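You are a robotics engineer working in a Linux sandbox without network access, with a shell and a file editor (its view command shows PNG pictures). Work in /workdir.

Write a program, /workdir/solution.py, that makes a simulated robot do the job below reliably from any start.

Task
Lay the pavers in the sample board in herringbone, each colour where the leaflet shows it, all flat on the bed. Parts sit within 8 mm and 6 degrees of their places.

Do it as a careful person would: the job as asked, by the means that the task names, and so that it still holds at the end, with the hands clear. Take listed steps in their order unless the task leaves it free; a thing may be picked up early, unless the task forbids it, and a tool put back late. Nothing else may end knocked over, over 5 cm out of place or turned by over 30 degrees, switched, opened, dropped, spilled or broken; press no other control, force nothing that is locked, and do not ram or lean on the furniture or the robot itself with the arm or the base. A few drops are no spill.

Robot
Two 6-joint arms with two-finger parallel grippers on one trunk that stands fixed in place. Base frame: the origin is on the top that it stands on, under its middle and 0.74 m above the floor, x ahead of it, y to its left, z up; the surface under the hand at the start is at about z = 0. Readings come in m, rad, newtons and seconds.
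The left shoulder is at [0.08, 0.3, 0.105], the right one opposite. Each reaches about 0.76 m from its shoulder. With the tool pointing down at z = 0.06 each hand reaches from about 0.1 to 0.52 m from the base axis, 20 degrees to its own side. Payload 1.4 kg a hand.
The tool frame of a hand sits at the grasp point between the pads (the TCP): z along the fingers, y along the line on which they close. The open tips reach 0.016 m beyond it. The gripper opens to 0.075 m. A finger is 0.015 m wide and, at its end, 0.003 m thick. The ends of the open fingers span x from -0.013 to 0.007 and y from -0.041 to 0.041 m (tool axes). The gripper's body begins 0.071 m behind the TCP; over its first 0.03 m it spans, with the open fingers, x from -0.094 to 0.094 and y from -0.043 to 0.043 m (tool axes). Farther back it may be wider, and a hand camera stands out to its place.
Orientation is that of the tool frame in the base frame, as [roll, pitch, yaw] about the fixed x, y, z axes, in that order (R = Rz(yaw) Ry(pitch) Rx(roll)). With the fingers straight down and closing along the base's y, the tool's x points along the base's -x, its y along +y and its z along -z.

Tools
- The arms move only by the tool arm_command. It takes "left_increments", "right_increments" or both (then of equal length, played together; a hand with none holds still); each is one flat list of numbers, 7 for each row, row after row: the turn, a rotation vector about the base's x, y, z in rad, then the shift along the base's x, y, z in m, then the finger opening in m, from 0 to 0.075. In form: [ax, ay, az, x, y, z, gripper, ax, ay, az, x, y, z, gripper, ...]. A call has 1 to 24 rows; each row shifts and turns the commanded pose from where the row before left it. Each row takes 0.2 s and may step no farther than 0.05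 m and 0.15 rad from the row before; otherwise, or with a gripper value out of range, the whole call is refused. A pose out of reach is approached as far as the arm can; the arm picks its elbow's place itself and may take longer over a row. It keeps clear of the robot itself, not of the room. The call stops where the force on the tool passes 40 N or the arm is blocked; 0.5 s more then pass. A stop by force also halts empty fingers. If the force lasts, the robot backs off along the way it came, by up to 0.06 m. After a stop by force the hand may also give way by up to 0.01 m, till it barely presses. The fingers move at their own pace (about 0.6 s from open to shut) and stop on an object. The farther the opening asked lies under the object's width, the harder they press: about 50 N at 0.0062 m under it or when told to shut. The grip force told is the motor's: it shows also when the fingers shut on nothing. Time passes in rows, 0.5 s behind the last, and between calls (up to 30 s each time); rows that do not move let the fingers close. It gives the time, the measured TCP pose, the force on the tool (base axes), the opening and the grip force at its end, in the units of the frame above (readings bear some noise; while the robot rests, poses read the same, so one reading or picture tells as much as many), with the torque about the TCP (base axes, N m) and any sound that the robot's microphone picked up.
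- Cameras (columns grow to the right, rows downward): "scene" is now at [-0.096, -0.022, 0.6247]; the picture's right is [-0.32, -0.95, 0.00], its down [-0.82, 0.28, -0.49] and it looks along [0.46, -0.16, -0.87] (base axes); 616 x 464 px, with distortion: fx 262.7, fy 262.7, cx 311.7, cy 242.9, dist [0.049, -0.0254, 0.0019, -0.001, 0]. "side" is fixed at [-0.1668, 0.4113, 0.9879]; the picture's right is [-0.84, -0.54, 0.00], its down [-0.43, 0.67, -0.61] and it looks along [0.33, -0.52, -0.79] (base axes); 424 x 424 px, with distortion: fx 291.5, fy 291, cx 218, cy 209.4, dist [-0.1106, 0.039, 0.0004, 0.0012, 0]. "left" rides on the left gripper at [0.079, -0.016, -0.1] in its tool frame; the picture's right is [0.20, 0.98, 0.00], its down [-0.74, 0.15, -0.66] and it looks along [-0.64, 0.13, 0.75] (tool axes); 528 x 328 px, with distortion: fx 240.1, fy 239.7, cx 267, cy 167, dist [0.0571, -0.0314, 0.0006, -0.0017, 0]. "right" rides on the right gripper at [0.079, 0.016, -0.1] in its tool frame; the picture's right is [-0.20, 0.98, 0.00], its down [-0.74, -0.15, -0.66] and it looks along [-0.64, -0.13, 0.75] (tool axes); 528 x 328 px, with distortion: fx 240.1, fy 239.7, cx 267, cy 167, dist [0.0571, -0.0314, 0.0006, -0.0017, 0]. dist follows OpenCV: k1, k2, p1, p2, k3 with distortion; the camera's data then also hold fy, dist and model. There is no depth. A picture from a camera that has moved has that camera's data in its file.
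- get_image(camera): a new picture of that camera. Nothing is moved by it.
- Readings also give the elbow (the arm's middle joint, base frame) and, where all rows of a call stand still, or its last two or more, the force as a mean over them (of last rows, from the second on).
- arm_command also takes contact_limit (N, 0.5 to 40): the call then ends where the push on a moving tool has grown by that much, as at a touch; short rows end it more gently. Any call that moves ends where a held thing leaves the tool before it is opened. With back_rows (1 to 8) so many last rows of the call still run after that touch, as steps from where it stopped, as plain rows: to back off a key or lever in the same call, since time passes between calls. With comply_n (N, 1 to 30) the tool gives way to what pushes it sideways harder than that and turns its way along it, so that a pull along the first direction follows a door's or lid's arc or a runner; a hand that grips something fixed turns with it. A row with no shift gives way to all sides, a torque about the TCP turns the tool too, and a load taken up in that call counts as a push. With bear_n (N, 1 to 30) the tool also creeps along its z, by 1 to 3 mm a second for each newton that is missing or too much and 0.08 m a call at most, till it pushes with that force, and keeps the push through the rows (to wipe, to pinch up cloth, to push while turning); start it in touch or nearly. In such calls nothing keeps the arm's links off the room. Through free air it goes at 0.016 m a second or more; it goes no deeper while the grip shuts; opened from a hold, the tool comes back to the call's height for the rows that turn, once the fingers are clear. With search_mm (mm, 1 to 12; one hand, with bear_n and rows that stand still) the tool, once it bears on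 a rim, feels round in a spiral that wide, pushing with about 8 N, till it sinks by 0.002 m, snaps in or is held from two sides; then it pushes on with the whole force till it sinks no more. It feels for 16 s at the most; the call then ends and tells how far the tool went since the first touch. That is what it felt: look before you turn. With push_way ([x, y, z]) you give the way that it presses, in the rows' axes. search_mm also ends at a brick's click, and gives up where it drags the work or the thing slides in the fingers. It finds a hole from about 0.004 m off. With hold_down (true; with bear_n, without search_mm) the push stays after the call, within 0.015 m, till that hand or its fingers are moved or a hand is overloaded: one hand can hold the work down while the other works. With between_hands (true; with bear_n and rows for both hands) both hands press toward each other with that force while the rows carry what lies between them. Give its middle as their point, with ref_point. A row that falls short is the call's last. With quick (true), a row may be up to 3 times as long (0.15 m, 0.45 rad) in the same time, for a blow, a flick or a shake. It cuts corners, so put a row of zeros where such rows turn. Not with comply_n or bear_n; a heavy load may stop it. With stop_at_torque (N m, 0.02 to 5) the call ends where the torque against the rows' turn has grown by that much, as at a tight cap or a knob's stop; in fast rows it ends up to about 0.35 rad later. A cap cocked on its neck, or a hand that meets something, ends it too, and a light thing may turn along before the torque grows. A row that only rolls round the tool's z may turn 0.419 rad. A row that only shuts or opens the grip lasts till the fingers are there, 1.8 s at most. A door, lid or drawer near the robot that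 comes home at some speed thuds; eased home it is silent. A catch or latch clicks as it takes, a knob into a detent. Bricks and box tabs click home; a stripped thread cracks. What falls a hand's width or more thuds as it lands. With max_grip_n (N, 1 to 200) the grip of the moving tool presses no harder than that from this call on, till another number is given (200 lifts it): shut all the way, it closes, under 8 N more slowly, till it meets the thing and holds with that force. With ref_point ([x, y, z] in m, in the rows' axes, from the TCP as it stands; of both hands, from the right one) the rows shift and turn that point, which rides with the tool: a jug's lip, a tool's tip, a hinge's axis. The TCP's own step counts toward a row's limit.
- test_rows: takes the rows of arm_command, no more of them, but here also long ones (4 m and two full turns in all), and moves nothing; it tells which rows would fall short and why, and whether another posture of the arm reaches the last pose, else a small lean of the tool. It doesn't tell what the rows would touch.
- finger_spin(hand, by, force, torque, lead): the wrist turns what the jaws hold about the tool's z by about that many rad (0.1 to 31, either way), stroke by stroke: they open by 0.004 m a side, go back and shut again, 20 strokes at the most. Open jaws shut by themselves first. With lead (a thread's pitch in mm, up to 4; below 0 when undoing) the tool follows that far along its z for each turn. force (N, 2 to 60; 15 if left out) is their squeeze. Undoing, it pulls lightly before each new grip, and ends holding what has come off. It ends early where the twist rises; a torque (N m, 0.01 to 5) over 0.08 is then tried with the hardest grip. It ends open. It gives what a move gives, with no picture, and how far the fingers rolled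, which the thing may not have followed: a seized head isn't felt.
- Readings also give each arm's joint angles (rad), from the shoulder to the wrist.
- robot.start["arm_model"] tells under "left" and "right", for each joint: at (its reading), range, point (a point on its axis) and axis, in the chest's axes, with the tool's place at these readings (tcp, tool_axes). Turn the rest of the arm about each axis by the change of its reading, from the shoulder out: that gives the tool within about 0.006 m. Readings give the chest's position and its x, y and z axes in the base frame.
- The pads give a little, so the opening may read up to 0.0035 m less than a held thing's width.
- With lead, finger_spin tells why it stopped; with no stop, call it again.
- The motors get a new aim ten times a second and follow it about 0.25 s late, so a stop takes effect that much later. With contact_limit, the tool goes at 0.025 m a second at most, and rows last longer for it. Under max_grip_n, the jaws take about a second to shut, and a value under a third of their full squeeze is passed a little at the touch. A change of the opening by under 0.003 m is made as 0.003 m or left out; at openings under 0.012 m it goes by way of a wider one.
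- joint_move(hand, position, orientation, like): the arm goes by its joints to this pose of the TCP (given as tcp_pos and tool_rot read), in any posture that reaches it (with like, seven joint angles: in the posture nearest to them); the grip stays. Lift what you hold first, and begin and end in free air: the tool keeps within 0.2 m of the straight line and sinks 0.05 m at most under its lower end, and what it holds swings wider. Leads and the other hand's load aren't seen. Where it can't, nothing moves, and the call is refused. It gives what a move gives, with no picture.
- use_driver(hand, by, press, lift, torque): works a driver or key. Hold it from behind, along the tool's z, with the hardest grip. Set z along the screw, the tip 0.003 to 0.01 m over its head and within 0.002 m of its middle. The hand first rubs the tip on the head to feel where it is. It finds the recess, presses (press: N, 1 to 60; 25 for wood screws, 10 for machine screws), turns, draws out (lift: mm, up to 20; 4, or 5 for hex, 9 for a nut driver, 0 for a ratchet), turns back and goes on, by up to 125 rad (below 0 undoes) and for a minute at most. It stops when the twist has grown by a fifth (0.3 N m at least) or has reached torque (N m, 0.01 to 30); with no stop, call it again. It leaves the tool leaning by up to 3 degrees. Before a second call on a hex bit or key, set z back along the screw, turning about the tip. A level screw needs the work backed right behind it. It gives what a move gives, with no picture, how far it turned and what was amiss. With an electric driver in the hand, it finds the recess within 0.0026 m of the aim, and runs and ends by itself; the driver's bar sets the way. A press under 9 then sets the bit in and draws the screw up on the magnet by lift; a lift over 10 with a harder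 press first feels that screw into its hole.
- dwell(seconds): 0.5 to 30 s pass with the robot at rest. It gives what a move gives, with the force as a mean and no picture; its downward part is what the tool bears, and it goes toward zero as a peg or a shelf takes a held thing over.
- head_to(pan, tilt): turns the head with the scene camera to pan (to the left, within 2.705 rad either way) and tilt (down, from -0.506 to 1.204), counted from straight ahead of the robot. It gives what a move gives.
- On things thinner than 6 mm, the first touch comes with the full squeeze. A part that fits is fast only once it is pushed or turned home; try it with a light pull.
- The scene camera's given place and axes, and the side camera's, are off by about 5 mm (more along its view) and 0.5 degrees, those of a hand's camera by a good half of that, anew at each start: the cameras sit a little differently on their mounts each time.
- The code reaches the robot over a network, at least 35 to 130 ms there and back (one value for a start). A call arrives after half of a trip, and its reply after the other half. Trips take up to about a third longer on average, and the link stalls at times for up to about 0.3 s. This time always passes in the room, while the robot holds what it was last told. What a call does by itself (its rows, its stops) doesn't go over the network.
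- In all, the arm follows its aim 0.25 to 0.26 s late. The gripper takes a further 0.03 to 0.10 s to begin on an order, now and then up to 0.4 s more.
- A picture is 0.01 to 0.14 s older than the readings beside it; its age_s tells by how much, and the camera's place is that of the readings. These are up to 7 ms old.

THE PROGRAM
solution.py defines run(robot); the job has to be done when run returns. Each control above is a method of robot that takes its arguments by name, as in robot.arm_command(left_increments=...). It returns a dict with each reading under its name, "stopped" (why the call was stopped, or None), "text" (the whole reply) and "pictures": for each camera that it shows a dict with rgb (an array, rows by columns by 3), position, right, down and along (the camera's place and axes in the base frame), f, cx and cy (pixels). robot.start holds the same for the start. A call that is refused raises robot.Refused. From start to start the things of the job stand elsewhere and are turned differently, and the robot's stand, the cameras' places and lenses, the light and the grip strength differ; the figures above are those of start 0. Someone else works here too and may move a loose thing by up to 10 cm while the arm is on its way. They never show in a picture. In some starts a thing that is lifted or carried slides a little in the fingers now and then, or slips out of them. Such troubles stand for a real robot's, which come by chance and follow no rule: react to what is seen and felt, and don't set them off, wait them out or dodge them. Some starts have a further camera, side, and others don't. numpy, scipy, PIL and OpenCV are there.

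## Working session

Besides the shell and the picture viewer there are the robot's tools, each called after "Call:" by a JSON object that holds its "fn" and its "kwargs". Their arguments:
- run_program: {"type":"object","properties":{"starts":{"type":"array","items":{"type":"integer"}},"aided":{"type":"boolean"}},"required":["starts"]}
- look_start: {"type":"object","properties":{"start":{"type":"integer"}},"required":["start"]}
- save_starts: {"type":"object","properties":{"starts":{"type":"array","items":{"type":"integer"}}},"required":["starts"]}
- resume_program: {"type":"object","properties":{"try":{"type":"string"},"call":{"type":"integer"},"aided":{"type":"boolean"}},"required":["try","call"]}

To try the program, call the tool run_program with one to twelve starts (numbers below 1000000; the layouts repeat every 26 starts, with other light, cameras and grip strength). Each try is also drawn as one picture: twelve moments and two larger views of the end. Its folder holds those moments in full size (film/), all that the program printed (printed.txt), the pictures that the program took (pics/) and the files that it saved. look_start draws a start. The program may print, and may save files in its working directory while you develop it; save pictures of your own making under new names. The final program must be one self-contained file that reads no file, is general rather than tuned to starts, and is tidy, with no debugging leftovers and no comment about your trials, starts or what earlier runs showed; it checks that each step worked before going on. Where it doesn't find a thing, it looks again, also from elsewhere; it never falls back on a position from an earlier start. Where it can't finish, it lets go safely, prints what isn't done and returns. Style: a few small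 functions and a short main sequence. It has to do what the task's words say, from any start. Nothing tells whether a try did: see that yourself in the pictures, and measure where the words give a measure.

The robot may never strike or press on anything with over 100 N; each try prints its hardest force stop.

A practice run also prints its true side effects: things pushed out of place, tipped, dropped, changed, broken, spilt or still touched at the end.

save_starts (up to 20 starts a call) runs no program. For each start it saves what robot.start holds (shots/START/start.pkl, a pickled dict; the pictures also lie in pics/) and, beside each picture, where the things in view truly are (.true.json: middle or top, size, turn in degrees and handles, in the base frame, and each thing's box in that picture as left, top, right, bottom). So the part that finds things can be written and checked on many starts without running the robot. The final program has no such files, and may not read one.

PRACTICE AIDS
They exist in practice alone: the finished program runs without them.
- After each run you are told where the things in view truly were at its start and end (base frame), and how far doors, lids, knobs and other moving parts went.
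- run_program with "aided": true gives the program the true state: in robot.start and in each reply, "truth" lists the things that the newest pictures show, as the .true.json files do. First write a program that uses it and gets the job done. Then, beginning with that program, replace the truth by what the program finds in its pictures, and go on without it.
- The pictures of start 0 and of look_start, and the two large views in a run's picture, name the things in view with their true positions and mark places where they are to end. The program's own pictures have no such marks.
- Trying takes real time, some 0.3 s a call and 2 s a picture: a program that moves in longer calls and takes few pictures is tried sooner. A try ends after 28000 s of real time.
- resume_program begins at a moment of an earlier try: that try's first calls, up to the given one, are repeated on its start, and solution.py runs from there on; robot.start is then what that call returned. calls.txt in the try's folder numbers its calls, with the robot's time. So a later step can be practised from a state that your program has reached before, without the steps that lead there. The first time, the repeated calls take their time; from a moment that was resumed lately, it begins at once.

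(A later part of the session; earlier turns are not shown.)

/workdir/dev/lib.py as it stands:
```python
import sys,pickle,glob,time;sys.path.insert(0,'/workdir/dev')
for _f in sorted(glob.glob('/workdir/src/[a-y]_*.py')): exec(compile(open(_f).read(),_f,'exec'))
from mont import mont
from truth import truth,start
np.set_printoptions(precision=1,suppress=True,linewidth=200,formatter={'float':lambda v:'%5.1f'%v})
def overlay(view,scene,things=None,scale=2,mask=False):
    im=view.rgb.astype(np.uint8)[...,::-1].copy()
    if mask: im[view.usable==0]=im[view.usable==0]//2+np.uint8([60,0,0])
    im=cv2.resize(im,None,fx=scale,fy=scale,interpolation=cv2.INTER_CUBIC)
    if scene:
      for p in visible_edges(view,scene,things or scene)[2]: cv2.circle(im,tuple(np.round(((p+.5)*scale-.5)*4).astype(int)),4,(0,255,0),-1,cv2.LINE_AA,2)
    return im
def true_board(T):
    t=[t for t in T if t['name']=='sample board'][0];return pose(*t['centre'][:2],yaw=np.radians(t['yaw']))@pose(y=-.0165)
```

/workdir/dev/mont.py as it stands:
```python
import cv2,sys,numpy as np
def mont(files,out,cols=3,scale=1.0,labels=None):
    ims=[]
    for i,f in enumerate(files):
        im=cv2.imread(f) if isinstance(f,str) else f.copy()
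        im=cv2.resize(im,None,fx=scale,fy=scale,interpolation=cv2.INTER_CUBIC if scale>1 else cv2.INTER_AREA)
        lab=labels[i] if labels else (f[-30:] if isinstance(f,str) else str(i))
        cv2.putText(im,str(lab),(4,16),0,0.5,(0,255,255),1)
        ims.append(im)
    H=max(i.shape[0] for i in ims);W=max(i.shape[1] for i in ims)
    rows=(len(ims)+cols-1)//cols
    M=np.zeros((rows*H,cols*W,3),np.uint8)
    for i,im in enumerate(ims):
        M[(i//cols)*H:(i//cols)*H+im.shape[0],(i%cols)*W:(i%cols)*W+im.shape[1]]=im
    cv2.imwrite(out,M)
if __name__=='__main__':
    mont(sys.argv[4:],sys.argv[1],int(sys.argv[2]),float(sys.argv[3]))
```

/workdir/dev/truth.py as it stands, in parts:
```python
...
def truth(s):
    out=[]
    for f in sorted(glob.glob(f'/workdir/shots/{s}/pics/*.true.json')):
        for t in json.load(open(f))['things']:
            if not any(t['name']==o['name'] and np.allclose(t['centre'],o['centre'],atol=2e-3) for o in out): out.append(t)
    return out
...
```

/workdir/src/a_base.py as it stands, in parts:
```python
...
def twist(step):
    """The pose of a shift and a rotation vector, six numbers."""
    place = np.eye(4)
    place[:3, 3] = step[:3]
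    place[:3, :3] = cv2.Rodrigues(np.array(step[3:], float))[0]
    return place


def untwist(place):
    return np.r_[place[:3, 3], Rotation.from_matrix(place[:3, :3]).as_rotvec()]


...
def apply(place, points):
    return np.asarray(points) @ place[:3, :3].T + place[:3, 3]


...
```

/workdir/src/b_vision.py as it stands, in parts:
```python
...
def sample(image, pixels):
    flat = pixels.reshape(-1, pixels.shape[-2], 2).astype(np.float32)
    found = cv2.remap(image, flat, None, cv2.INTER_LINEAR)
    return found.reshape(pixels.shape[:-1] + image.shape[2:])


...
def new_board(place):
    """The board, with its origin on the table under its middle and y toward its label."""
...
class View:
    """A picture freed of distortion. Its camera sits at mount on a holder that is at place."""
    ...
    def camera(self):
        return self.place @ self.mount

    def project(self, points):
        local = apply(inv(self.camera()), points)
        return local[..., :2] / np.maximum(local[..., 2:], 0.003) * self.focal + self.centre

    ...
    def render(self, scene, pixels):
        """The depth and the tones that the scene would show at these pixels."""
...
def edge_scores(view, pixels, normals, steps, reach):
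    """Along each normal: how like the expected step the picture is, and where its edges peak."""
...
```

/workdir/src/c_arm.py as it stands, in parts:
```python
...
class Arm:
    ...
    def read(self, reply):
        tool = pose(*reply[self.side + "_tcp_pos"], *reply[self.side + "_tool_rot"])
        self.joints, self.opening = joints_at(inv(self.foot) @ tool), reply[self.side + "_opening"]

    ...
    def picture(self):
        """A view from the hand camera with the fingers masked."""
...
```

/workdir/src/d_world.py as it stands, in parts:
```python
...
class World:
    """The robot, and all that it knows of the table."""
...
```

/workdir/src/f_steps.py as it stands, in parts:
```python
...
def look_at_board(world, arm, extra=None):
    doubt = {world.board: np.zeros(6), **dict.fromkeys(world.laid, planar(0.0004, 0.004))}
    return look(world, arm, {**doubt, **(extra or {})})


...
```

View /tmp/a.png

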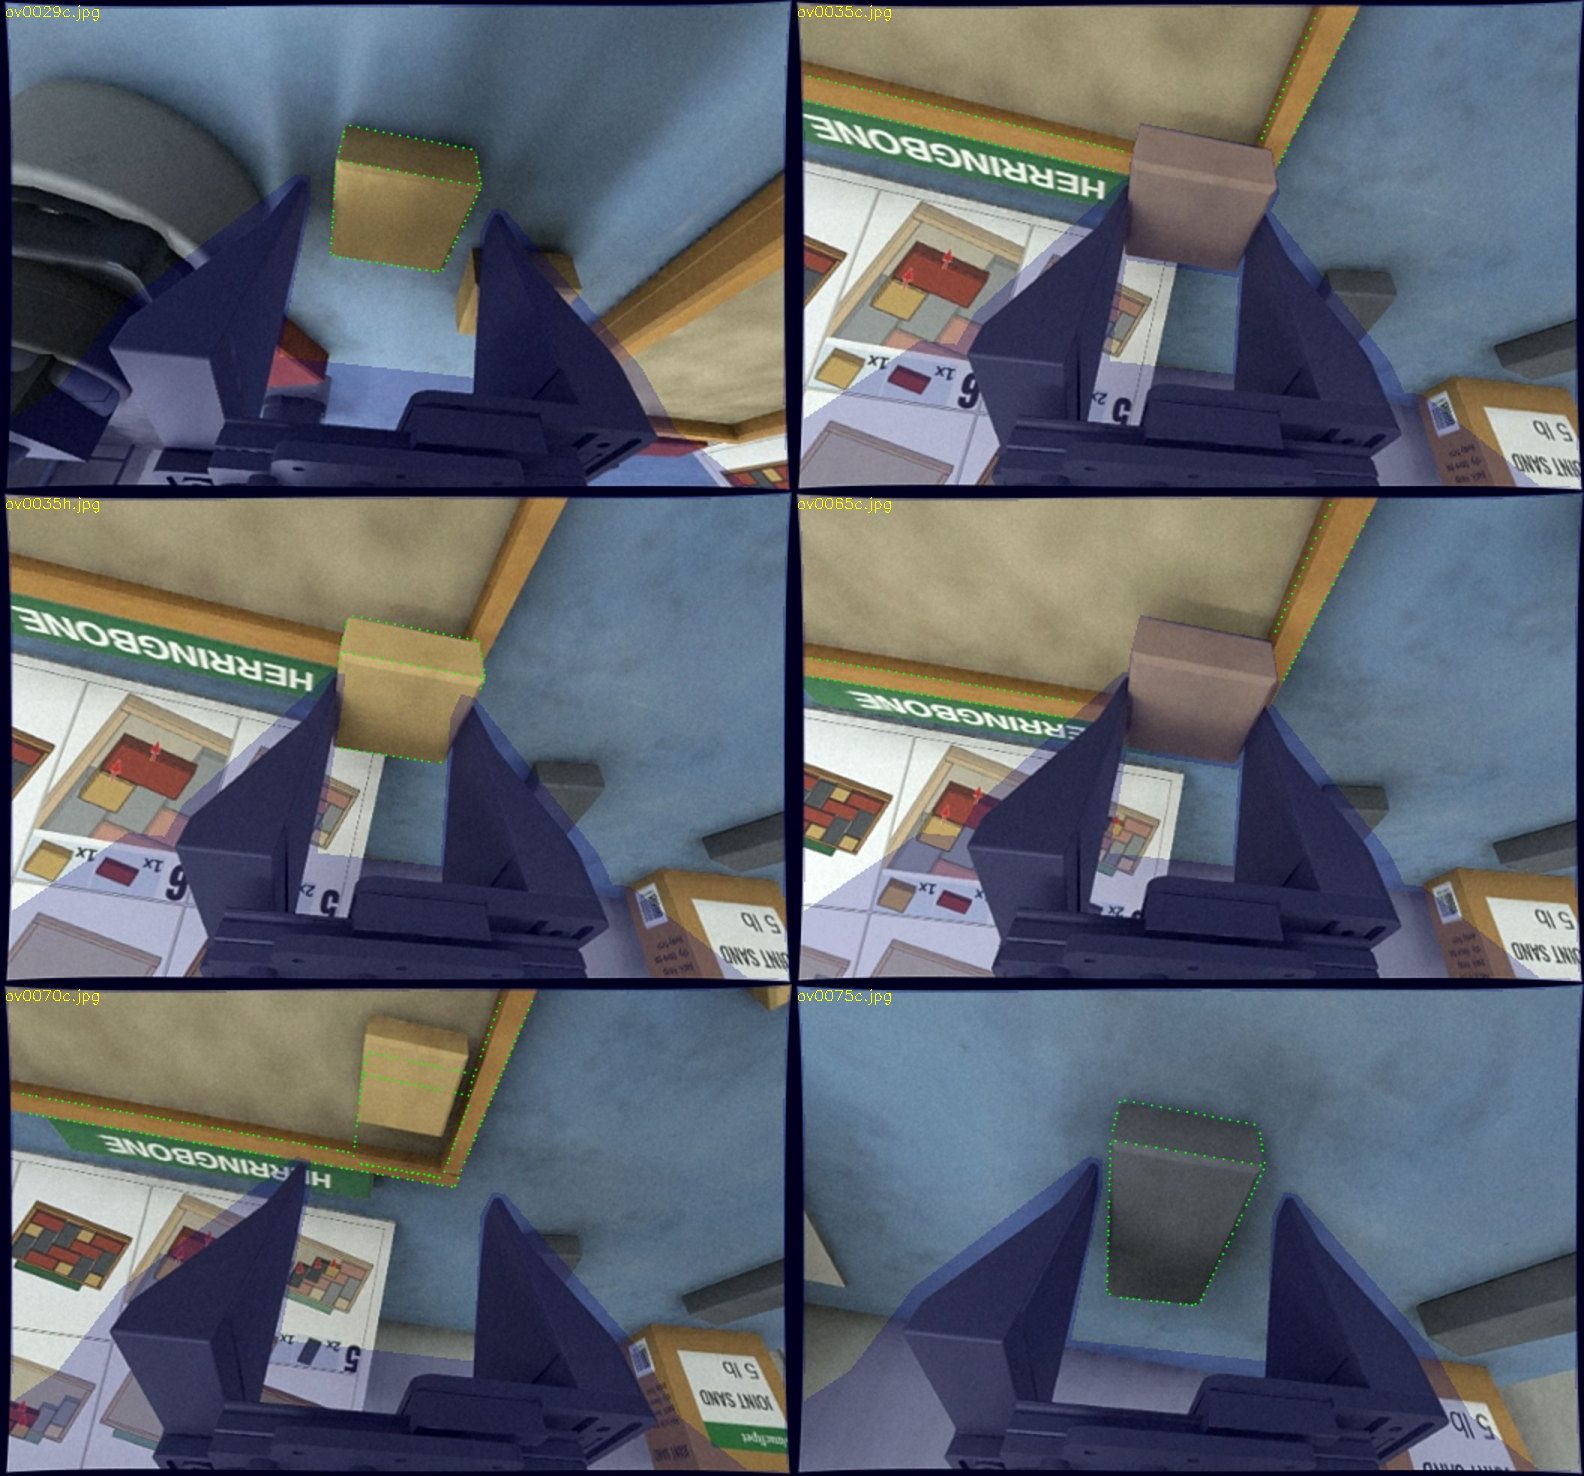

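```bash
cd /workdir && cat > dev/v1.py <<'EOF'
exec(open('dev/lib.py').read())
L=pickle.load(open('runs/008_start19/log.pkl','rb'))
p=L[70][2]['pictures']['left'];v=View(p)
im=v.rgb.astype(np.uint8)[...,::-1]
cv2.imwrite('/tmp/a.png',cv2.resize(im[0:170,130:400],None,fx=5,fy=5,interpolation=cv2.INTER_CUBIC))
print(p['rgb'].shape,p['f'])
import json
print(json.dumps([t for t in truth(19) if 'board' in t['name']]))
EOF
python dev/v1.py
```

```text
(328, 528, 3) 240.1
[{"name": "sample board", "centre": [0.386, -0.017, 0.013], "size": [0.338, 0.267, 0.026], "yaw": -89.0, "tilt": 0, "foot_top_z": [0.0, 0.026], "box": [-10, -5, 117, 145]}]
```

View /tmp/a.png

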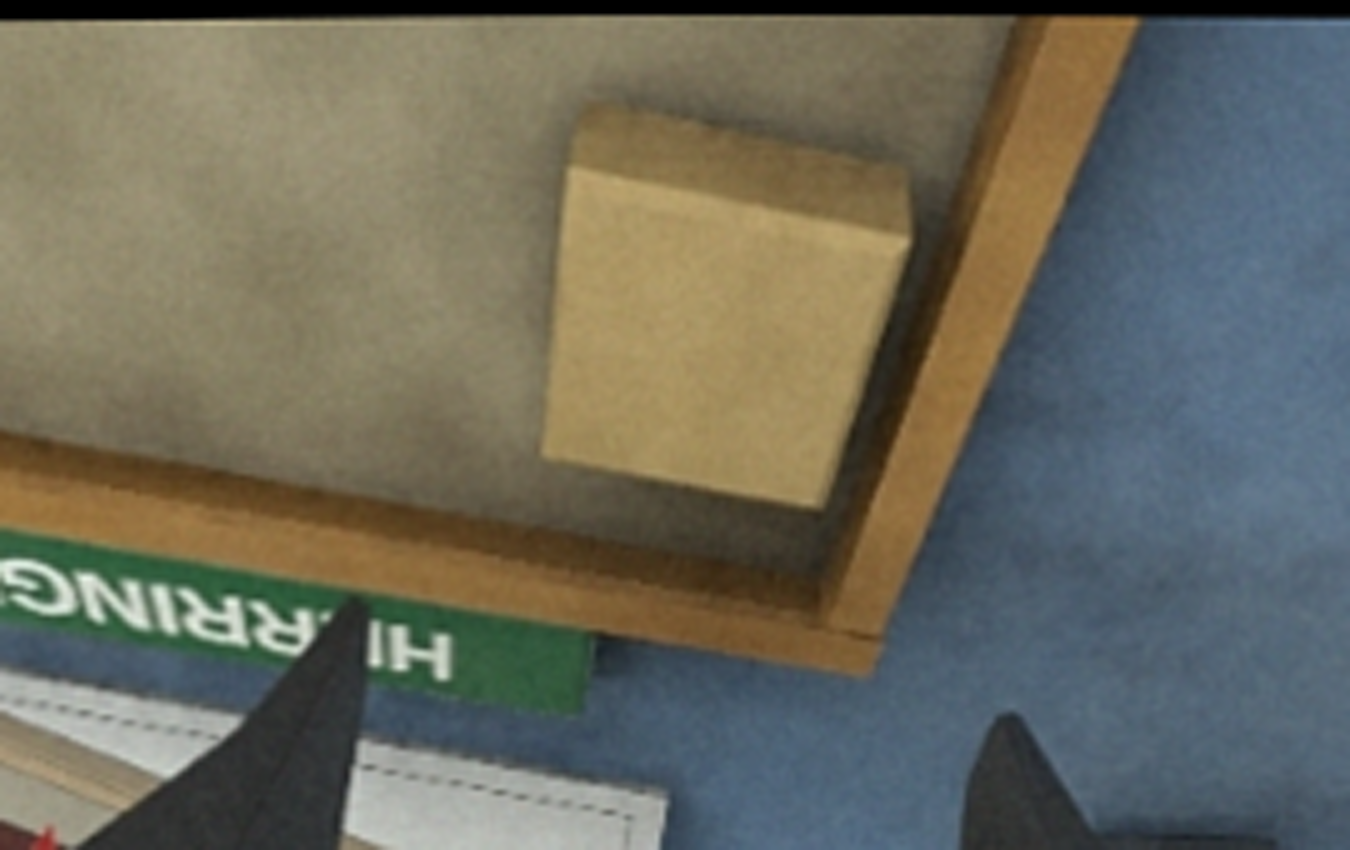

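```bash
cd /workdir && cat > dev/v1.py <<'EOF'
exec(open('dev/lib.py').read())
L=pickle.load(open('runs/008_start19/log.pkl','rb'))
ims=[]
for n,box in((65,(20,70,0,130)),(65,(0,140,330,460)),(131,(0,140,200,460)),(91,(0,328,0,528))):
    p=L[n][2]['pictures']['left'];v=View(p)
    im=v.rgb.astype(np.uint8)[...,::-1]
    if n==65 and box[2]==0: box=(70,210,0,230)
    c=im[box[0]:box[1],box[2]:box[3]];s=min(800/c.shape[1],500/c.shape[0])
    ims.append(cv2.resize(c,None,fx=s,fy=s,interpolation=cv2.INTER_CUBIC))
mont(ims,'/tmp/a.png',2,1)
EOF
python dev/v1.py
```

```text
(no output)
```

View /tmp/a.png

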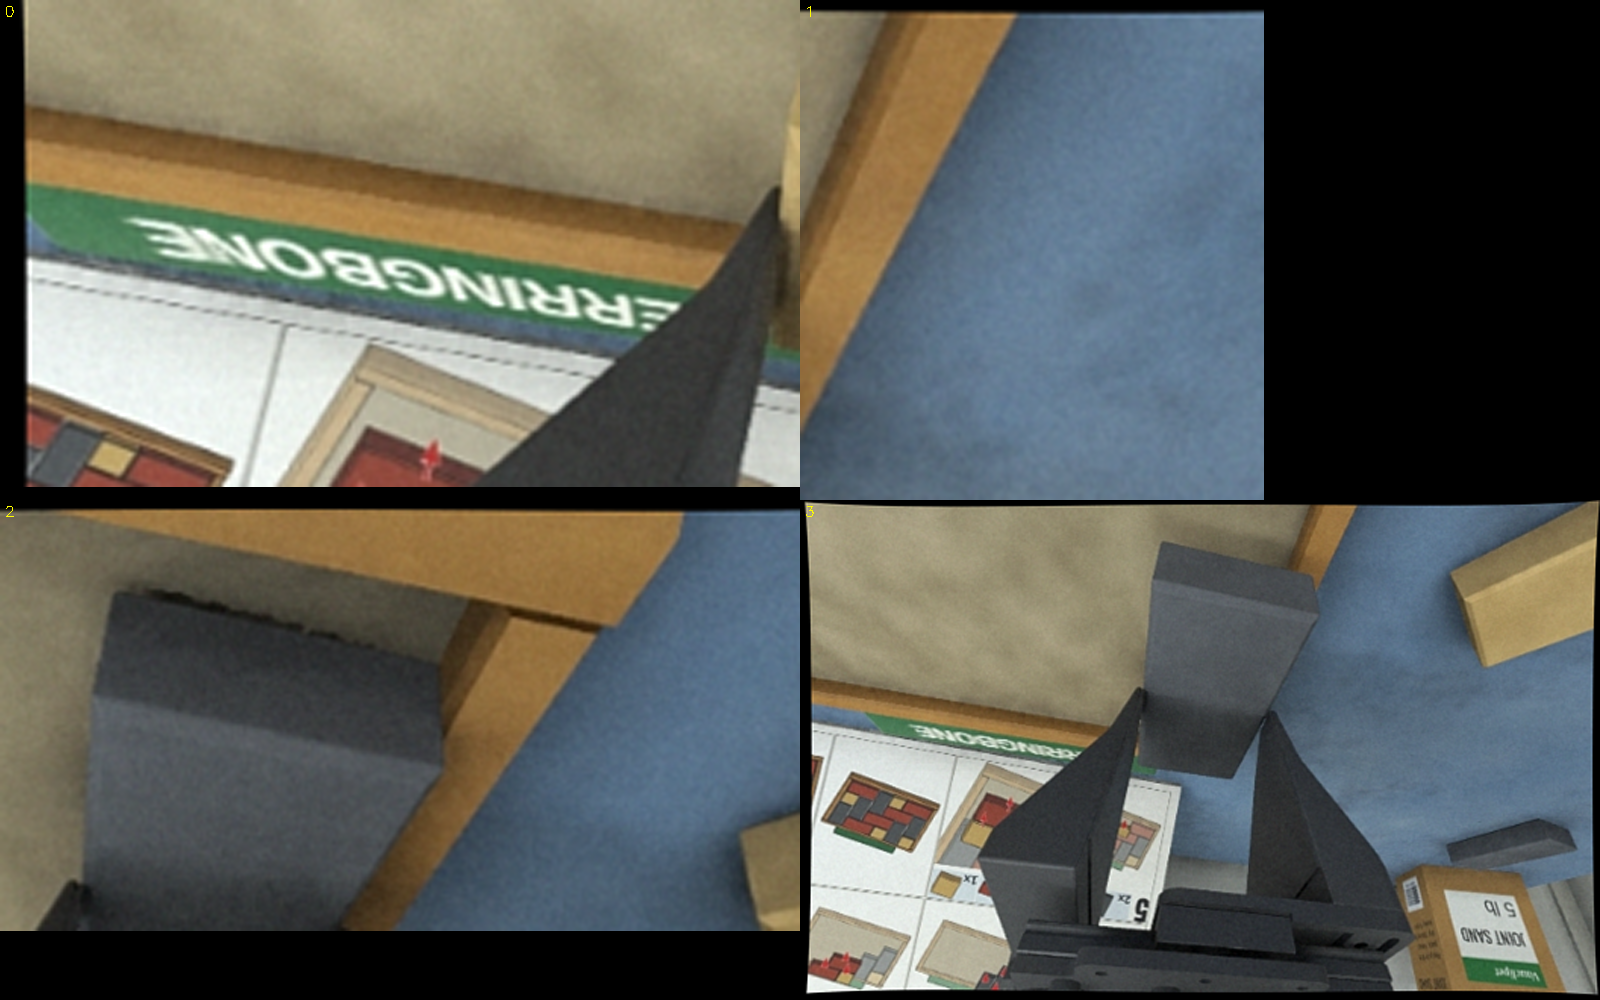

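```bash
cd /workdir && cat > dev/v2.py <<'EOF'
exec(open('dev/lib.py').read())
ims=[];lab=[]
for s in(11,9,23):
    L=pickle.load(open(f'runs/006_start{s}/log.pkl','rb'))
    for i,(n,kw,o) in enumerate(L):
        if n=='get_image': ims.append(list(o['pictures'].values())[0]['rgb'][...,::-1].copy());lab.append(f'{s}:{i}')
print(len(ims))
mont(ims[:42],'/tmp/a.png',7,.45,lab)
EOF
python dev/v2.py; cat dev/exp_common.py | head -60
```

```text
93
import numpy as np, pickle, time
from scipy.spatial.transform import Rotation as Rot
def rotv(v): return Rot.from_rotvec(v).as_matrix()
def logv(R): return Rot.from_matrix(R).as_rotvec()
def pose(R,p):
    T=np.eye(4);T[:3,:3]=R;T[:3,3]=p;return T
DOWN=np.diag([-1.,1,-1])
def down(yaw,pitch=0,roll=0): return rotv([0,0,yaw])@DOWN@rotv([0,pitch,0])@rotv([roll,0,0])
class X:
    def __init__(s,robot):
        s.r=robot;s.log=[('start',{},robot.start)];s.last=robot.start;s.g={'left':.075,'right':.075}
    def call(s,name,**k):
        t=time.time()
        try: o=getattr(s.r,name)(**k)
        except s.r.Refused as e:
            print('REFUSED',name,e); s.log.append((name,k,{'refused':str(e)})); return None
        s.log.append((name,k,{a:(dict(b) if a=='pictures' else b) for a,b in o.items()}))
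        if 'left_tcp_pos' in o: s.last=o
        if o.get('stopped'): print('STOPPED',o['stopped'])
        return o
    def T(s,h): return pose(Rot.from_euler('xyz',s.last[h+'_tool_rot']).as_matrix(),s.last[h+'_tcp_pos'])
    def step(s,h,dp,dr=(0,0,0),n=None,g=None,still=0,**k):
        dp=np.array(dp,float);dr=np.array(dr,float)
        if g is not None: s.g[h]=g
        n=n or int(max(1,np.ceil(np.linalg.norm(dp)/.03),np.ceil(np.linalg.norm(dr)/.12)))
        rows=[[*(dr/n),*(dp/n),s.g[h]]]*n+[[0]*6+[s.g[h]]]*still
        for i in range(0,len(rows),24):
            o=s.call('arm_command',**{h+'_increments':[float(x) for r in rows[i:i+24] for x in r]},**k)
        return o
    def go(s,h,R,p,**k):
        T=s.T(h); return s.step(h,np.array(p)-T[:3,3],logv(R@T[:3,:3].T),**k)
    def save(s): pickle.dump(s.log,open('log.pkl','wb'))
```

View /tmp/a.png

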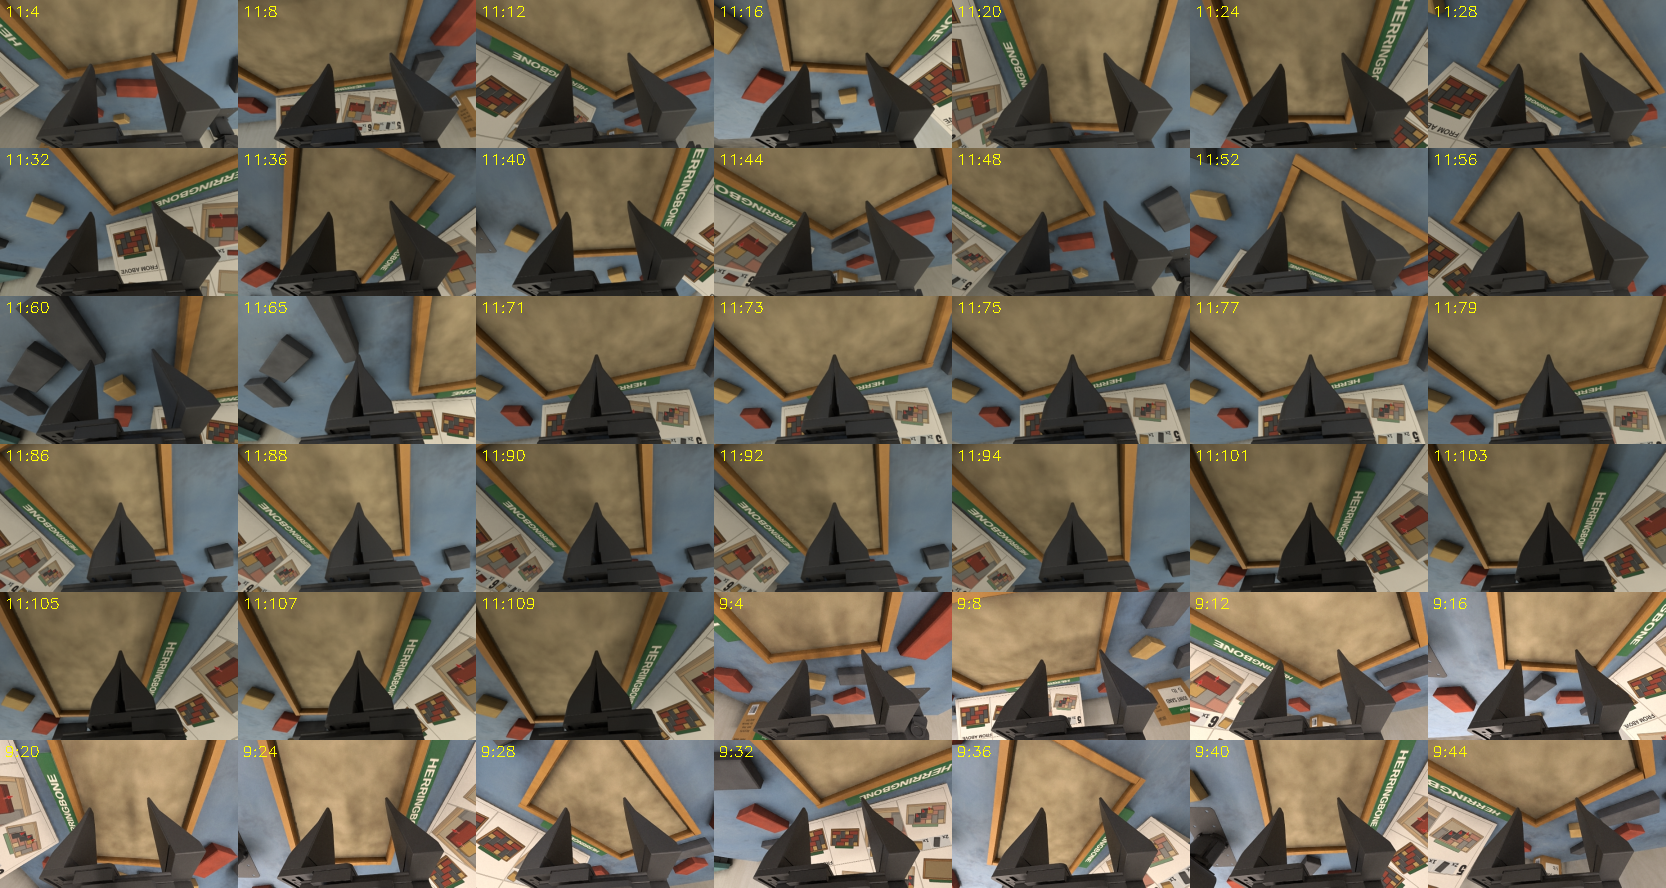

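```bash
cd /workdir && cat > dev/v3.py <<'EOF'
exec(open('dev/lib.py').read())
from scipy.optimize import least_squares
class R: pass
views=[]
for s in(11,9,23):
    L=pickle.load(open(f'runs/006_start{s}/log.pkl','rb'));r=R();r.start=L[0][2];w=World(r);w.board=new_board(true_board(truth(s)));arm=w.arms[1];k=0
    for i,(n,kw,o) in enumerate(L[1:],1):
        if n=='arm_command': arm.read(o)
        if n=='get_image' and (i<60 or i in(71,86,101)):
            r.get_image=lambda camera:o;arm.fix=None;f=look_at_board(w,arm)
            if f:
                v=arm.picture();v.mount=inv(w.board.place)@v.camera();v.place=np.eye(4);v.name=f'{s}:{i}';v.cam0=inv(w.board.place)@View(o['pictures']['right']).place;views.append(v)
pickle.dump(views,open('/tmp/views.pkl','wb'));print(len(views))
EOF
python dev/v3.py
cat > dev/v4.py <<'EOF'
exec(open('dev/lib.py').read())
from scipy.optimize import least_squares
views=pickle.load(open('/tmp/views.pkl','rb'));B=new_board(np.eye(4))
T={'J':(0,12),'I':(0,26),'O':(12,26),'B':(12,0)}
sides=[(np.array([0,1,0]),np.array([1,0,0]),.105,.157),(np.array([0,-1,0]),np.array([1,0,0]),.105,.157),(np.array([1,0,0]),np.array([0,1,0]),.157,.105),(np.array([-1,0,0]),np.array([0,1,0]),.157,.105)]
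def measure(v):
    out=[];cam=v.camera()[:3,3]
    for si,(n,t,d,h) in enumerate(sides):
        for name,(u,z) in T.items():
            P=n*(d+u*1e-3)+np.outer(np.arange(-h+.008,h-.008,.003),t)+[0,0,z*1e-3]
            px=v.project(P);al=v.project(P+t*1e-3)-px;nr=al[:,::-1]*[1,-1]/norm(al,axis=1)[:,None]
            dep=apply(inv(v.camera()),P)[:,2]
            ok=(sample(cv2.erode(v.usable,np.ones((9,9)),borderValue=0),px)>0)&(dep>.03)
            seen,tone=v.render([B],np.vstack([px,px+1.5*nr,px-1.5*nr]));_,a,b=np.split(tone,3)
            ok&=(seen[:len(P)]>dep-7e-4)&(norm(a-b,axis=1)>.12)
            if ok.sum()<8: continue
            sc,wh=edge_scores(v,px[ok],nr[ok],(a-b)[ok],3)
            k=(sc*np.exp(-wh**2/18)).argmax(1);g=sc[np.arange(len(k)),k]>.3;e=wh[np.arange(len(k)),k]
            if g.sum()<8: continue
            th=np.degrees(np.arctan2(d+u*1e-3-cam@n,cam[2]-z*1e-3))
            out.append(dict(side=si,name=name+('i' if th>0 else 'o'),P=P[ok][g],px=(px[ok]+nr[ok]*e[:,None])[g],nr=nr[ok][g],th=th,n=n,frac=g.mean()))
    return out
par={}
for it in range(3):
    M=[measure(v) for v in views]
    use=[i for i,m in enumerate(M) if len({e['side'] for e in m})>=3]
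    names=sorted({e['name'] for i in use for e in M[i]})
    def res(x,det=False):
        g=dict(zip(names,x[:2*len(names)].reshape(-1,2)));r=[];D=[]
        for j,i in enumerate(use):
            v=views[i];m0=v.mount;v.mount=m0@twist(x[2*len(names)+6*j:][:6]*1e-3)
            for e in M[i]:
                du,dz=g[e['name']];q=((v.project(e['P']+e['n']*du*1e-3+[0,0,dz*1e-3])-e['px'])*e['nr']).sum(1)
                r.append(q*(.3 if e['name'] in('Ii','Oo') else 1))
                if det:
                    w=e['n']*np.cos(np.radians(e['th']))+np.array([0,0,1])*np.sin(np.radians(e['th']));k=((v.project(e['P']+w*1e-3)-v.project(e['P']))*e['nr']).sum(1).mean()
                    D.append((e['name'],e['th'],-np.median(q)*np.sign(k),-np.median(q)/k,q.std(),e['frac']))
            v.mount=m0
        if det: return D
        return np.concatenate(r+[x[:2*len(names)]*.5])
    x=least_squares(res,np.zeros(2*len(names)+6*len(use)),loss='soft_l1',f_scale=.3,max_nfev=12).x
    D=res(x,True)
    for j,i in enumerate(use): views[i].mount=views[i].mount@twist(x[2*len(names)+6*j:][:6]*1e-3)
    print(len(use),{n:np.round(g,2).tolist() for n,g in zip(names,x[:2*len(names)].reshape(-1,2))})
for n in names:
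    d=np.array([e[1:] for e in D if e[0]==n]);d=d[d[:,0].argsort()]
    print(n,len(d),'px sd %.2f'%d[:,1].std(),'within %.2f'%np.median(d[:,3]),'frac %.2f'%d[:,4].mean(),' '.join('%.0f:%.2f'%(c[:,0].mean(),c[:,2].mean()) for c in np.array_split(d,min(6,len(d)))))
pickle.dump([views[i] for i in use],open('/tmp/views2.pkl','wb'))
EOF
time python dev/v4.py
```

```text
51
36 {'Bo': [0.82, 4.44], 'Ii': [0.21, -0.58], 'Io': [-1.58, -4.73], 'Ji': [-1.37, 0.05], 'Oi': [-0.26, -0.26], 'Oo': [0.7, 4.66]}
34 {'Bo': [-0.19, 0.33], 'Ii': [0.44, -0.09], 'Io': [-3.19, -9.41], 'Ji': [-0.99, 0.15], 'Oi': [0.13, -0.09], 'Oo': [-0.49, 0.43]}
34 {'Bo': [-0.17, 0.73], 'Ii': [-0.03, -0.63], 'Io': [-2.32, -6.63], 'Ji': [-1.67, 0.14], 'Oi': [-0.64, -0.15], 'Oo': [-0.34, 1.07]}
Bo 7 px sd 0.22 within 0.11 frac 1.00 -13:-0.00 -11:-0.03 -10:-0.06 -5:0.44 -3:-0.04 -2:0.01
Ii 90 px sd 1.32 within 0.28 frac 0.93 10:-0.20 23:-0.13 39:-0.95 47:-0.36 51:-0.93 58:-0.69
Io 12 px sd 0.13 within 0.51 frac 0.88 -20:-0.00 -18:-0.03 -15:0.07 -9:-0.12 -2:-0.06 -1:0.06
Ji 84 px sd 0.44 within 0.10 frac 0.91 10:0.12 27:-0.21 40:0.01 46:0.01 50:0.00 57:-0.01
Oi 95 px sd 0.10 within 0.12 frac 0.99 8:0.00 23:-0.01 39:0.04 48:-0.01 52:0.00 59:0.02
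Oo 5 px sd 0.63 within 0.31 frac 0.60 -15:-0.43 -14:0.06 -13:-0.59 -6:0.63 -4:-0.18
real	1m19.523s
user	1m21.834s
sys	0m0.573s
```

```bash
cd /workdir && cat > dev/v5.py <<'EOF'
src=open('dev/v4.py').read().split('par={}')[0].replace('/tmp/views.pkl','/tmp/views2.pkl');exec(src)
T={'J':(-1,12),'O':(12,26)}
def solve(M,use,names,fixed):
    # Gauss-Newton with numeric blocks
    g={n:np.zeros(2) for n in names}
    for it in range(6):
        A=[];b=[];W=[];info=[]
        for j,i in enumerate(use):
            v=views[i]
            for e in M[i]:
                if e['key'] not in g: continue
                def f(d,tw):
                    m0=v.mount;v.mount=m0@twist(tw);q=((v.project(e['P']+e['n']*d[0]*1e-3+[0,0,d[1]*1e-3])-e['px'])*e['nr']).sum(1);v.mount=m0;return q
                d=g[e['key']];q=f(d,np.zeros(6));J=np.zeros((len(q),2*len(names)+6*len(use)));k=names.index(e['key'])
                for a in range(2): J[:,2*k+a]=(f(d+np.eye(2)[a]*.1,np.zeros(6))-q)/.1
                for a in range(6): J[:,2*len(names)+6*j+a]=(f(d,np.eye(6)[a]*1e-4)-q)/.1
                A.append(J);b.append(-q);W.append(1/(1+(q/(.3 if it>2 else 1))**2));info.append((v.name,e['key'],e['side'],e['th'],np.median(q),q.std(),len(q)))
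        A=np.vstack(A);b=np.concatenate(b);W=np.concatenate(W);H=(A.T*W)@A+np.eye(A.shape[1])*1e-3
        for n,a in fixed: H[2*names.index(n)+a,2*names.index(n)+a]+=1e9
        x=np.linalg.solve(H,(A.T*W)@b)
        for k,n in enumerate(names): g[n]=g[n]+x[2*k:2*k+2]
        for j,i in enumerate(use): views[i].mount=views[i].mount@twist(x[2*len(names)+6*j:][:6]*1e-3)
    return g,info
for grp in ('11','9','23',''):
  for it in range(2):
    M=[measure(v) if v.name.startswith(grp) else [] for v in views]
    for m in M:
        for e in m: e['key']=e['name']+'LLSS'[e['side']]
    use=[i for i,m in enumerate(M) if len({e['side'] for e in m})>=3]
    g,info=solve(M,use,['JiL','JiS','OiL','OiS'],[('OiS',0),('OiS',1)])
  print(grp,len(use),{n:np.round(x,2).tolist() for n,x in g.items()})
for n in g:
    d=np.array([e[3:] for e in info if e[1]==n]);d=d[d[:,0].argsort()];print(n,'sd %.2f'%d[:,1].std(),' '.join('%.0f:%.2f'%(a,b) for a,b in d[:,:2]))
pickle.dump([views[i] for i in use],open('/tmp/views3.pkl','wb'))
EOF
time python dev/v5.py
```

```text
11 7 {'JiL': [-1.5, 2.73], 'JiS': [-0.52, 0.74], 'OiL': [-0.96, 1.92], 'OiS': [-0.0, -0.0]}
9 12 {'JiL': [-1.2, 1.73], 'JiS': [-0.55, 0.72], 'OiL': [-0.14, 0.63], 'OiS': [0.0, -0.0]}
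23 13 {'JiL': [1.97, -3.3], 'JiS': [-0.07, 0.24], 'OiL': [5.16, -5.35], 'OiS': [0.0, 0.0]}
 30 {'JiL': [1.14, -1.93], 'JiS': [-0.46, 0.67], 'OiL': [2.46, -2.7], 'OiS': [0.0, -0.0]}
JiL sd 0.47 5:0.00 12:-0.13 13:-1.86 16:-1.26 16:-0.59 17:-0.87 17:1.45 22:0.02 26:-0.61 32:0.22 33:-0.11 34:-0.16 34:-0.10 35:0.04 35:0.08 40:0.12 44:0.10 44:0.03 45:0.06 45:-0.02 46:-0.02 46:-0.00 46:-0.00 47:-0.04 47:0.00 47:-0.03 48:-0.01 48:-0.02 49:-0.00 49:0.00 50:0.00 50:-0.01 51:-0.01 54:-0.01 54:-0.00 55:0.00 57:0.09 59:0.03 59:0.08
JiS sd 0.11 2:-0.44 4:-0.38 4:-0.18 5:-0.13 9:0.07 15:0.02 22:-0.05 24:-0.11 29:-0.08 36:-0.00 37:-0.08 38:-0.02 39:-0.04 40:0.00 40:-0.06 40:0.03 41:0.01 42:0.03 43:0.06 44:0.04 44:-0.05 45:0.02 46:0.00 46:-0.00 47:-0.03 47:0.00 48:-0.03 53:0.06 54:-0.02 57:-0.13 57:-0.07 59:0.04 59:0.01 59:0.16 59:-0.02
OiL sd 0.36 3:0.00 7:0.01 10:2.24 15:0.04 17:0.02 19:0.03 20:0.01 21:0.27 21:0.82 21:0.01 22:-0.03 22:0.05 23:0.01 24:0.01 24:-0.00 27:0.00 31:0.22 37:-0.07 38:0.12 38:0.15 38:0.15 40:0.04 40:0.02 44:-0.50 48:-0.04 49:-0.06 49:-0.11 50:0.03 51:0.01 51:0.00 51:0.02 51:0.03 52:0.02 52:0.01 52:0.01 52:0.04 53:0.00 54:-0.01 54:-0.00 55:-0.00 55:-0.03 57:0.01 58:-0.01 58:0.01 61:-0.11 62:-0.02 62:-0.13
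OiS sd 0.05 3:0.02 4:-0.01 6:0.06 8:0.07 8:-0.05 9:0.12 9:0.09 13:-0.02 20:0.00 28:0.07 30:0.08 35:0.06 41:0.01 42:0.08 43:0.05 44:-0.02 44:0.03 45:0.07 46:-0.04 46:0.01 47:-0.04 48:-0.06 48:-0.04 49:-0.06 49:0.05 51:-0.00 51:0.01 51:0.01 51:0.05 52:0.04 57:-0.05 58:0.03 61:0.07 61:0.04 62:-0.10
real	0m3.376s
user	0m4.949s
sys	0m0.266s
```

```bash
cd /workdir && cat > dev/v6.py <<'EOF'
src=open('dev/v5.py').read().split('for grp in')[0].replace("replace('/tmp/views.pkl','/tmp/views2.pkl')","replace('/tmp/views.pkl','/tmp/views.pkl')");exec(src)
for it in range(5):
    M=[measure(v) for v in views]
    for m in M:
        for e in m: e['key']=e['name']
    use=[i for i,m in enumerate(M) if len({e['side'] for e in m})>=3]
    g,info=solve(M,use,['Ji','Oi'],[('Oi',0),('Oi',1)]+([('Ji',0),('Ji',1)] if it<2 else []))
    bad={e[0] for e in info if abs(e[4])>.5 or e[5]>.4}
    print(len(use),{n:np.round(x,2).tolist() for n,x in g.items()},bad)
    if it>=2: views=[v for v in views if v.name not in bad]
for n in g:
    d=np.array([e[3:] for e in info if e[1]==n]);d=d[d[:,0].argsort()];print(n,'sd %.2f'%d[:,1].std(),' '.join('%.0f:%.2f'%(a,b) for a,b in d[:,:2]))
M=[measure(v) for v in views];views=[v for v,m in zip(views,M) if len({e['side'] for e in m})>=3]
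pickle.dump(views,open('/tmp/views3.pkl','wb'))
ims=[]
for v in views:
    e=untwist(inv(v.cam0)@v.camera());print(v.name,e[:3]*1e3,np.degrees(e[3:]))
EOF
time python dev/v6.py
```

```text
34 {'Ji': [0.0, 0.0], 'Oi': [-0.0, -0.0]} {'23:40', '9:36', '9:101', '23:44', '9:52', '23:28', '11:101', '23:101', '11:36', '23:4', '23:36', '23:56'}
33 {'Ji': [0.0, 0.0], 'Oi': [-0.0, -0.0]} {'23:40', '9:28', '9:36', '23:44', '23:12', '9:52', '23:28', '11:101', '23:101', '11:36', '9:40', '23:4', '23:36', '23:56'}
33 {'Ji': [-0.36, 0.5], 'Oi': [-0.0, -0.0]} {'23:40', '9:36', '23:44', '23:12', '9:52', '23:28', '11:101', '23:101', '11:36', '9:40', '23:4', '23:36', '23:56'}
20 {'Ji': [-0.29, 0.44], 'Oi': [-0.0, 0.0]} {'9:28'}
19 {'Ji': [-0.15, 0.3], 'Oi': [-0.0, 0.0]} set()
Ji sd 0.05 5:-0.22 15:-0.01 21:-0.02 24:-0.04 29:-0.05 34:0.08 36:-0.00 37:-0.08 38:-0.04 39:-0.05 40:0.05 40:0.01 40:0.02 41:-0.00 42:0.07 44:0.06 44:-0.04 44:0.05 45:0.03 46:-0.02 46:0.02 46:0.03 46:0.02 47:-0.00 47:0.00 47:-0.00 47:0.05 47:0.02 48:0.04 48:0.02 49:0.04 50:-0.02 50:0.00 51:-0.01 53:0.01 53:-0.00 54:0.03 54:-0.00 57:-0.07 57:0.07 58:-0.04 59:-0.01 59:0.06 59:0.01
Oi sd 0.05 6:-0.00 9:0.21 15:0.04 18:0.01 19:0.01 20:0.00 21:0.01 22:0.00 23:0.01 24:0.01 24:-0.01 28:0.04 30:0.02 35:0.03 38:-0.03 41:0.02 42:0.06 43:0.05 44:0.04 44:0.00 45:-0.05 46:-0.02 46:0.03 47:-0.08 48:-0.07 49:0.02 49:-0.09 50:-0.03 51:-0.04 51:0.03 51:-0.01 51:-0.02 51:-0.05 51:-0.01 52:-0.01 52:0.01 52:-0.03 52:-0.05 52:-0.02 53:-0.00 54:-0.04 55:0.02 55:-0.01 57:0.01 57:-0.00 58:-0.01 58:-0.00 61:0.03 61:-0.05 61:0.03 62:0.03 62:-0.08
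11:4 [ 10.6  -0.1   4.4] [ -2.9  -3.4   0.4]
11:8 [  5.3  -3.0  -2.4] [ -2.9  -0.4   3.5]
11:16 [ -3.3   3.7   1.9] [ -1.0   0.7   4.7]
11:28 [  9.7  -8.8   1.8] [ -3.9  -3.7   0.6]
11:40 [ -2.9   5.7   0.2] [  0.4   1.1   4.2]
11:71 [  1.6  -5.4   0.5] [ -3.3  -0.4   3.3]
9:4 [ 19.7  -3.4   4.8] [ -5.1  -1.7  -1.3]
9:8 [ 11.2 -13.1 -17.3] [ -3.2   2.8   3.7]
9:12 [ 16.3 -11.7  -2.4] [ -5.8  -1.0  -0.5]
9:16 [ -7.0  -2.3 -11.1] [ -0.2   3.8   5.0]
9:44 [ 18.3 -10.1  -1.7] [ -5.8  -0.5  -0.1]
9:48 [ 22.9  -7.4   2.3] [ -5.5   0.2   0.4]
9:56 [ 18.5 -17.2   2.0] [ -6.5  -1.7  -0.1]
9:71 [  4.2 -17.5  -9.6] [ -4.3   2.8   3.1]
23:8 [  5.9  -3.8 -13.0] [ -1.7  -0.6   5.3]
23:16 [ -0.0   7.4  -6.2] [  0.6   0.1   6.3]
23:48 [ 17.8  -5.6  -2.4] [ -3.1  -3.1   3.4]
23:52 [  7.1 -11.0  -5.9] [ -3.8  -2.9   3.7]
23:71 [  2.2  -5.7  -9.1] [ -2.2  -0.5   5.2]
real	0m5.035s
user	0m5.824s
sys	0m0.232s
```

```bash
cd /workdir && cat > dev/v7.py <<'EOF'
src=open('dev/v5.py').read().split('for grp in')[0].replace("replace('/tmp/views.pkl','/tmp/views2.pkl')","replace('/tmp/views.pkl','/tmp/views.pkl')");exec(src)
T={'J':(-1.15,12.3),'O':(12,26)}
for it in range(4):
    M=[measure(v) for v in views]
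    for m in M:
        for e in m: e['key']=e['name']
    use=[i for i,m in enumerate(M) if len({e['side'] for e in m})>=3]
    g,info=solve(M,use,['Ji','Oi'],[('Oi',0),('Oi',1),('Ji',0),('Ji',1)])
bad={e[0] for e in info if abs(e[4])>.5 or e[5]>.4};ims=[];lab=[]
for v in views:
    if v.name in bad:
        print(v.name,[(e[1],e[2],round(e[3]),round(e[4],1),round(e[5],1)) for e in info if e[0]==v.name])
        im=cv2.resize(v.rgb.astype(np.uint8)[:230,:,::-1],None,fx=1.5,fy=1.5,interpolation=cv2.INTER_CUBIC)
        for n,t,d,h in sides:
            for name,(u,z) in T.items():
                P=n*(d+u*1e-3)+np.outer(np.arange(-h,h,.005),t)+[0,0,z*1e-3]
                for p in v.project(P):
                    if abs(p).max()<2000: cv2.circle(im,tuple(np.round(((p+.5)*1.5-.5)*4).astype(int)),3,(0,255,0) if name=='J' else (255,0,255),-1,cv2.LINE_AA,2)
        ims.append(im);lab.append(v.name)
mont(ims[:6],'/tmp/a.png',2,1,lab)
EOF
time python dev/v7.py
```

```text
11:36 [('Ji', 0, 35, np.float64(0.0), np.float64(0.1)), ('Oi', 0, 39, np.float64(-0.1), np.float64(0.3)), ('Ji', 1, 22, np.float64(-0.9), np.float64(1.5)), ('Oi', 1, 27, np.float64(0.0), np.float64(0.1)), ('Oi', 3, 8, np.float64(-0.0), np.float64(0.6))]
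11:101 [('Ji', 0, 23, np.float64(-0.1), np.float64(0.1)), ('Oi', 0, 29, np.float64(0.0), np.float64(0.4)), ('Ji', 1, 37, np.float64(0.0), np.float64(0.9)), ('Oi', 1, 42, np.float64(-0.0), np.float64(0.1)), ('Ji', 2, 60, np.float64(0.0), np.float64(0.1))]
9:36 [('Ji', 0, 38, np.float64(0.1), np.float64(0.1)), ('Oi', 0, 42, np.float64(-0.7), np.float64(0.3)), ('Ji', 1, 15, np.float64(-2.7), np.float64(1.1)), ('Oi', 1, 20, np.float64(0.0), np.float64(0.1)), ('Oi', 3, 4, np.float64(0.1), np.float64(0.7))]
9:40 [('Ji', 0, 34, np.float64(0.1), np.float64(0.1)), ('Oi', 0, 38, np.float64(-0.0), np.float64(0.2)), ('Ji', 1, 17, np.float64(0.6), np.float64(1.5)), ('Oi', 1, 22, np.float64(-0.0), np.float64(0.1)), ('Ji', 2, 48, np.float64(-0.0), np.float64(0.1)), ('Oi', 2, 51, np.float64(0.0), np.float64(0.1))]
9:52 [('Ji', 0, 54, np.float64(0.0), np.float64(0.1)), ('Oi', 0, 58, np.float64(-0.0), np.float64(0.1)), ('Ji', 2, 2, np.float64(-2.9), np.float64(1.1)), ('Oi', 2, 7, np.float64(0.0), np.float64(0.1)), ('Ji', 3, 59, np.float64(0.0), np.float64(0.1)), ('Oi', 3, 62, np.float64(-0.0), np.float64(0.1))]
23:4 [('Ji', 0, 46, np.float64(0.0), np.float64(0.1)), ('Oi', 0, 51, np.float64(-0.0), np.float64(0.1)), ('Ji', 1, 17, np.float64(-2.4), np.float64(0.2)), ('Oi', 1, 23, np.float64(0.0), np.float64(0.1)), ('Ji', 3, 43, np.float64(0.0), np.float64(0.2)), ('Oi', 3, 48, np.float64(-0.0), np.float64(0.1))]
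23:28 [('Ji', 0, 45, np.float64(0.0), np.float64(0.1)), ('Oi', 0, 49, np.float64(-0.0), np.float64(0.1)), ('Ji', 1, 5, np.float64(-2.7), np.float64(1.4)), ('Oi', 1, 10, np.float64(0.1), np.float64(0.2)), ('Oi', 2, 3, np.float64(0.0), np.float64(0.1))]
23:36 [('Ji', 0, 38, np.float64(0.1), np.float64(0.1)), ('Oi', 0, 42, np.float64(-0.1), np.float64(0.2)), ('Ji', 1, 15, np.float64(-2.0), np.float64(1.2)), ('Oi', 1, 19, np.float64(0.1), np.float64(0.1)), ('Oi', 3, 8, np.float64(-0.0), np.float64(0.3))]
23:40 [('Ji', 0, 33, np.float64(0.0), np.float64(0.1)), ('Oi', 0, 37, np.float64(-0.0), np.float64(0.1)), ('Ji', 1, 17, np.float64(-2.2), np.float64(1.2)), ('Oi', 1, 22, np.float64(0.0), np.float64(0.1)), ('Ji', 2, 45, np.float64(0.0), np.float64(0.2)), ('Oi', 2, 49, np.float64(-0.1), np.float64(0.2))]
23:44 [('Ji', 0, 48, np.float64(0.0), np.float64(0.1)), ('Oi', 0, 53, np.float64(-0.1), np.float64(0.1)), ('Oi', 1, 20, np.float64(-0.0), np.float64(0.2)), ('Ji', 3, 47, np.float64(-0.0), np.float64(0.1)), ('Oi', 3, 52, np.float64(0.1), np.float64(0.7))]
23:56 [('Ji', 0, 47, np.float64(-0.1), np.float64(0.1)), ('Oi', 0, 51, np.float64(0.1), np.float64(0.2)), ('Oi', 1, 2, np.float64(0.0), np.float64(0.2)), ('Ji', 2, 8, np.float64(0.3), np.float64(1.1)), ('Oi', 2, 13, np.float64(-0.0), np.float64(0.2))]
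23:101 [('Ji', 0, 27, np.float64(-0.1), np.float64(0.2)), ('Oi', 0, 32, np.float64(0.1), np.float64(0.1)), ('Ji', 1, 31, np.float64(0.1), np.float64(0.7)), ('Oi', 1, 36, np.float64(-0.0), np.float64(0.1)), ('Ji', 2, 59, np.float64(0.0), np.float64(0.1))]
real	0m4.134s
user	0m5.208s
sys	0m0.155s
```

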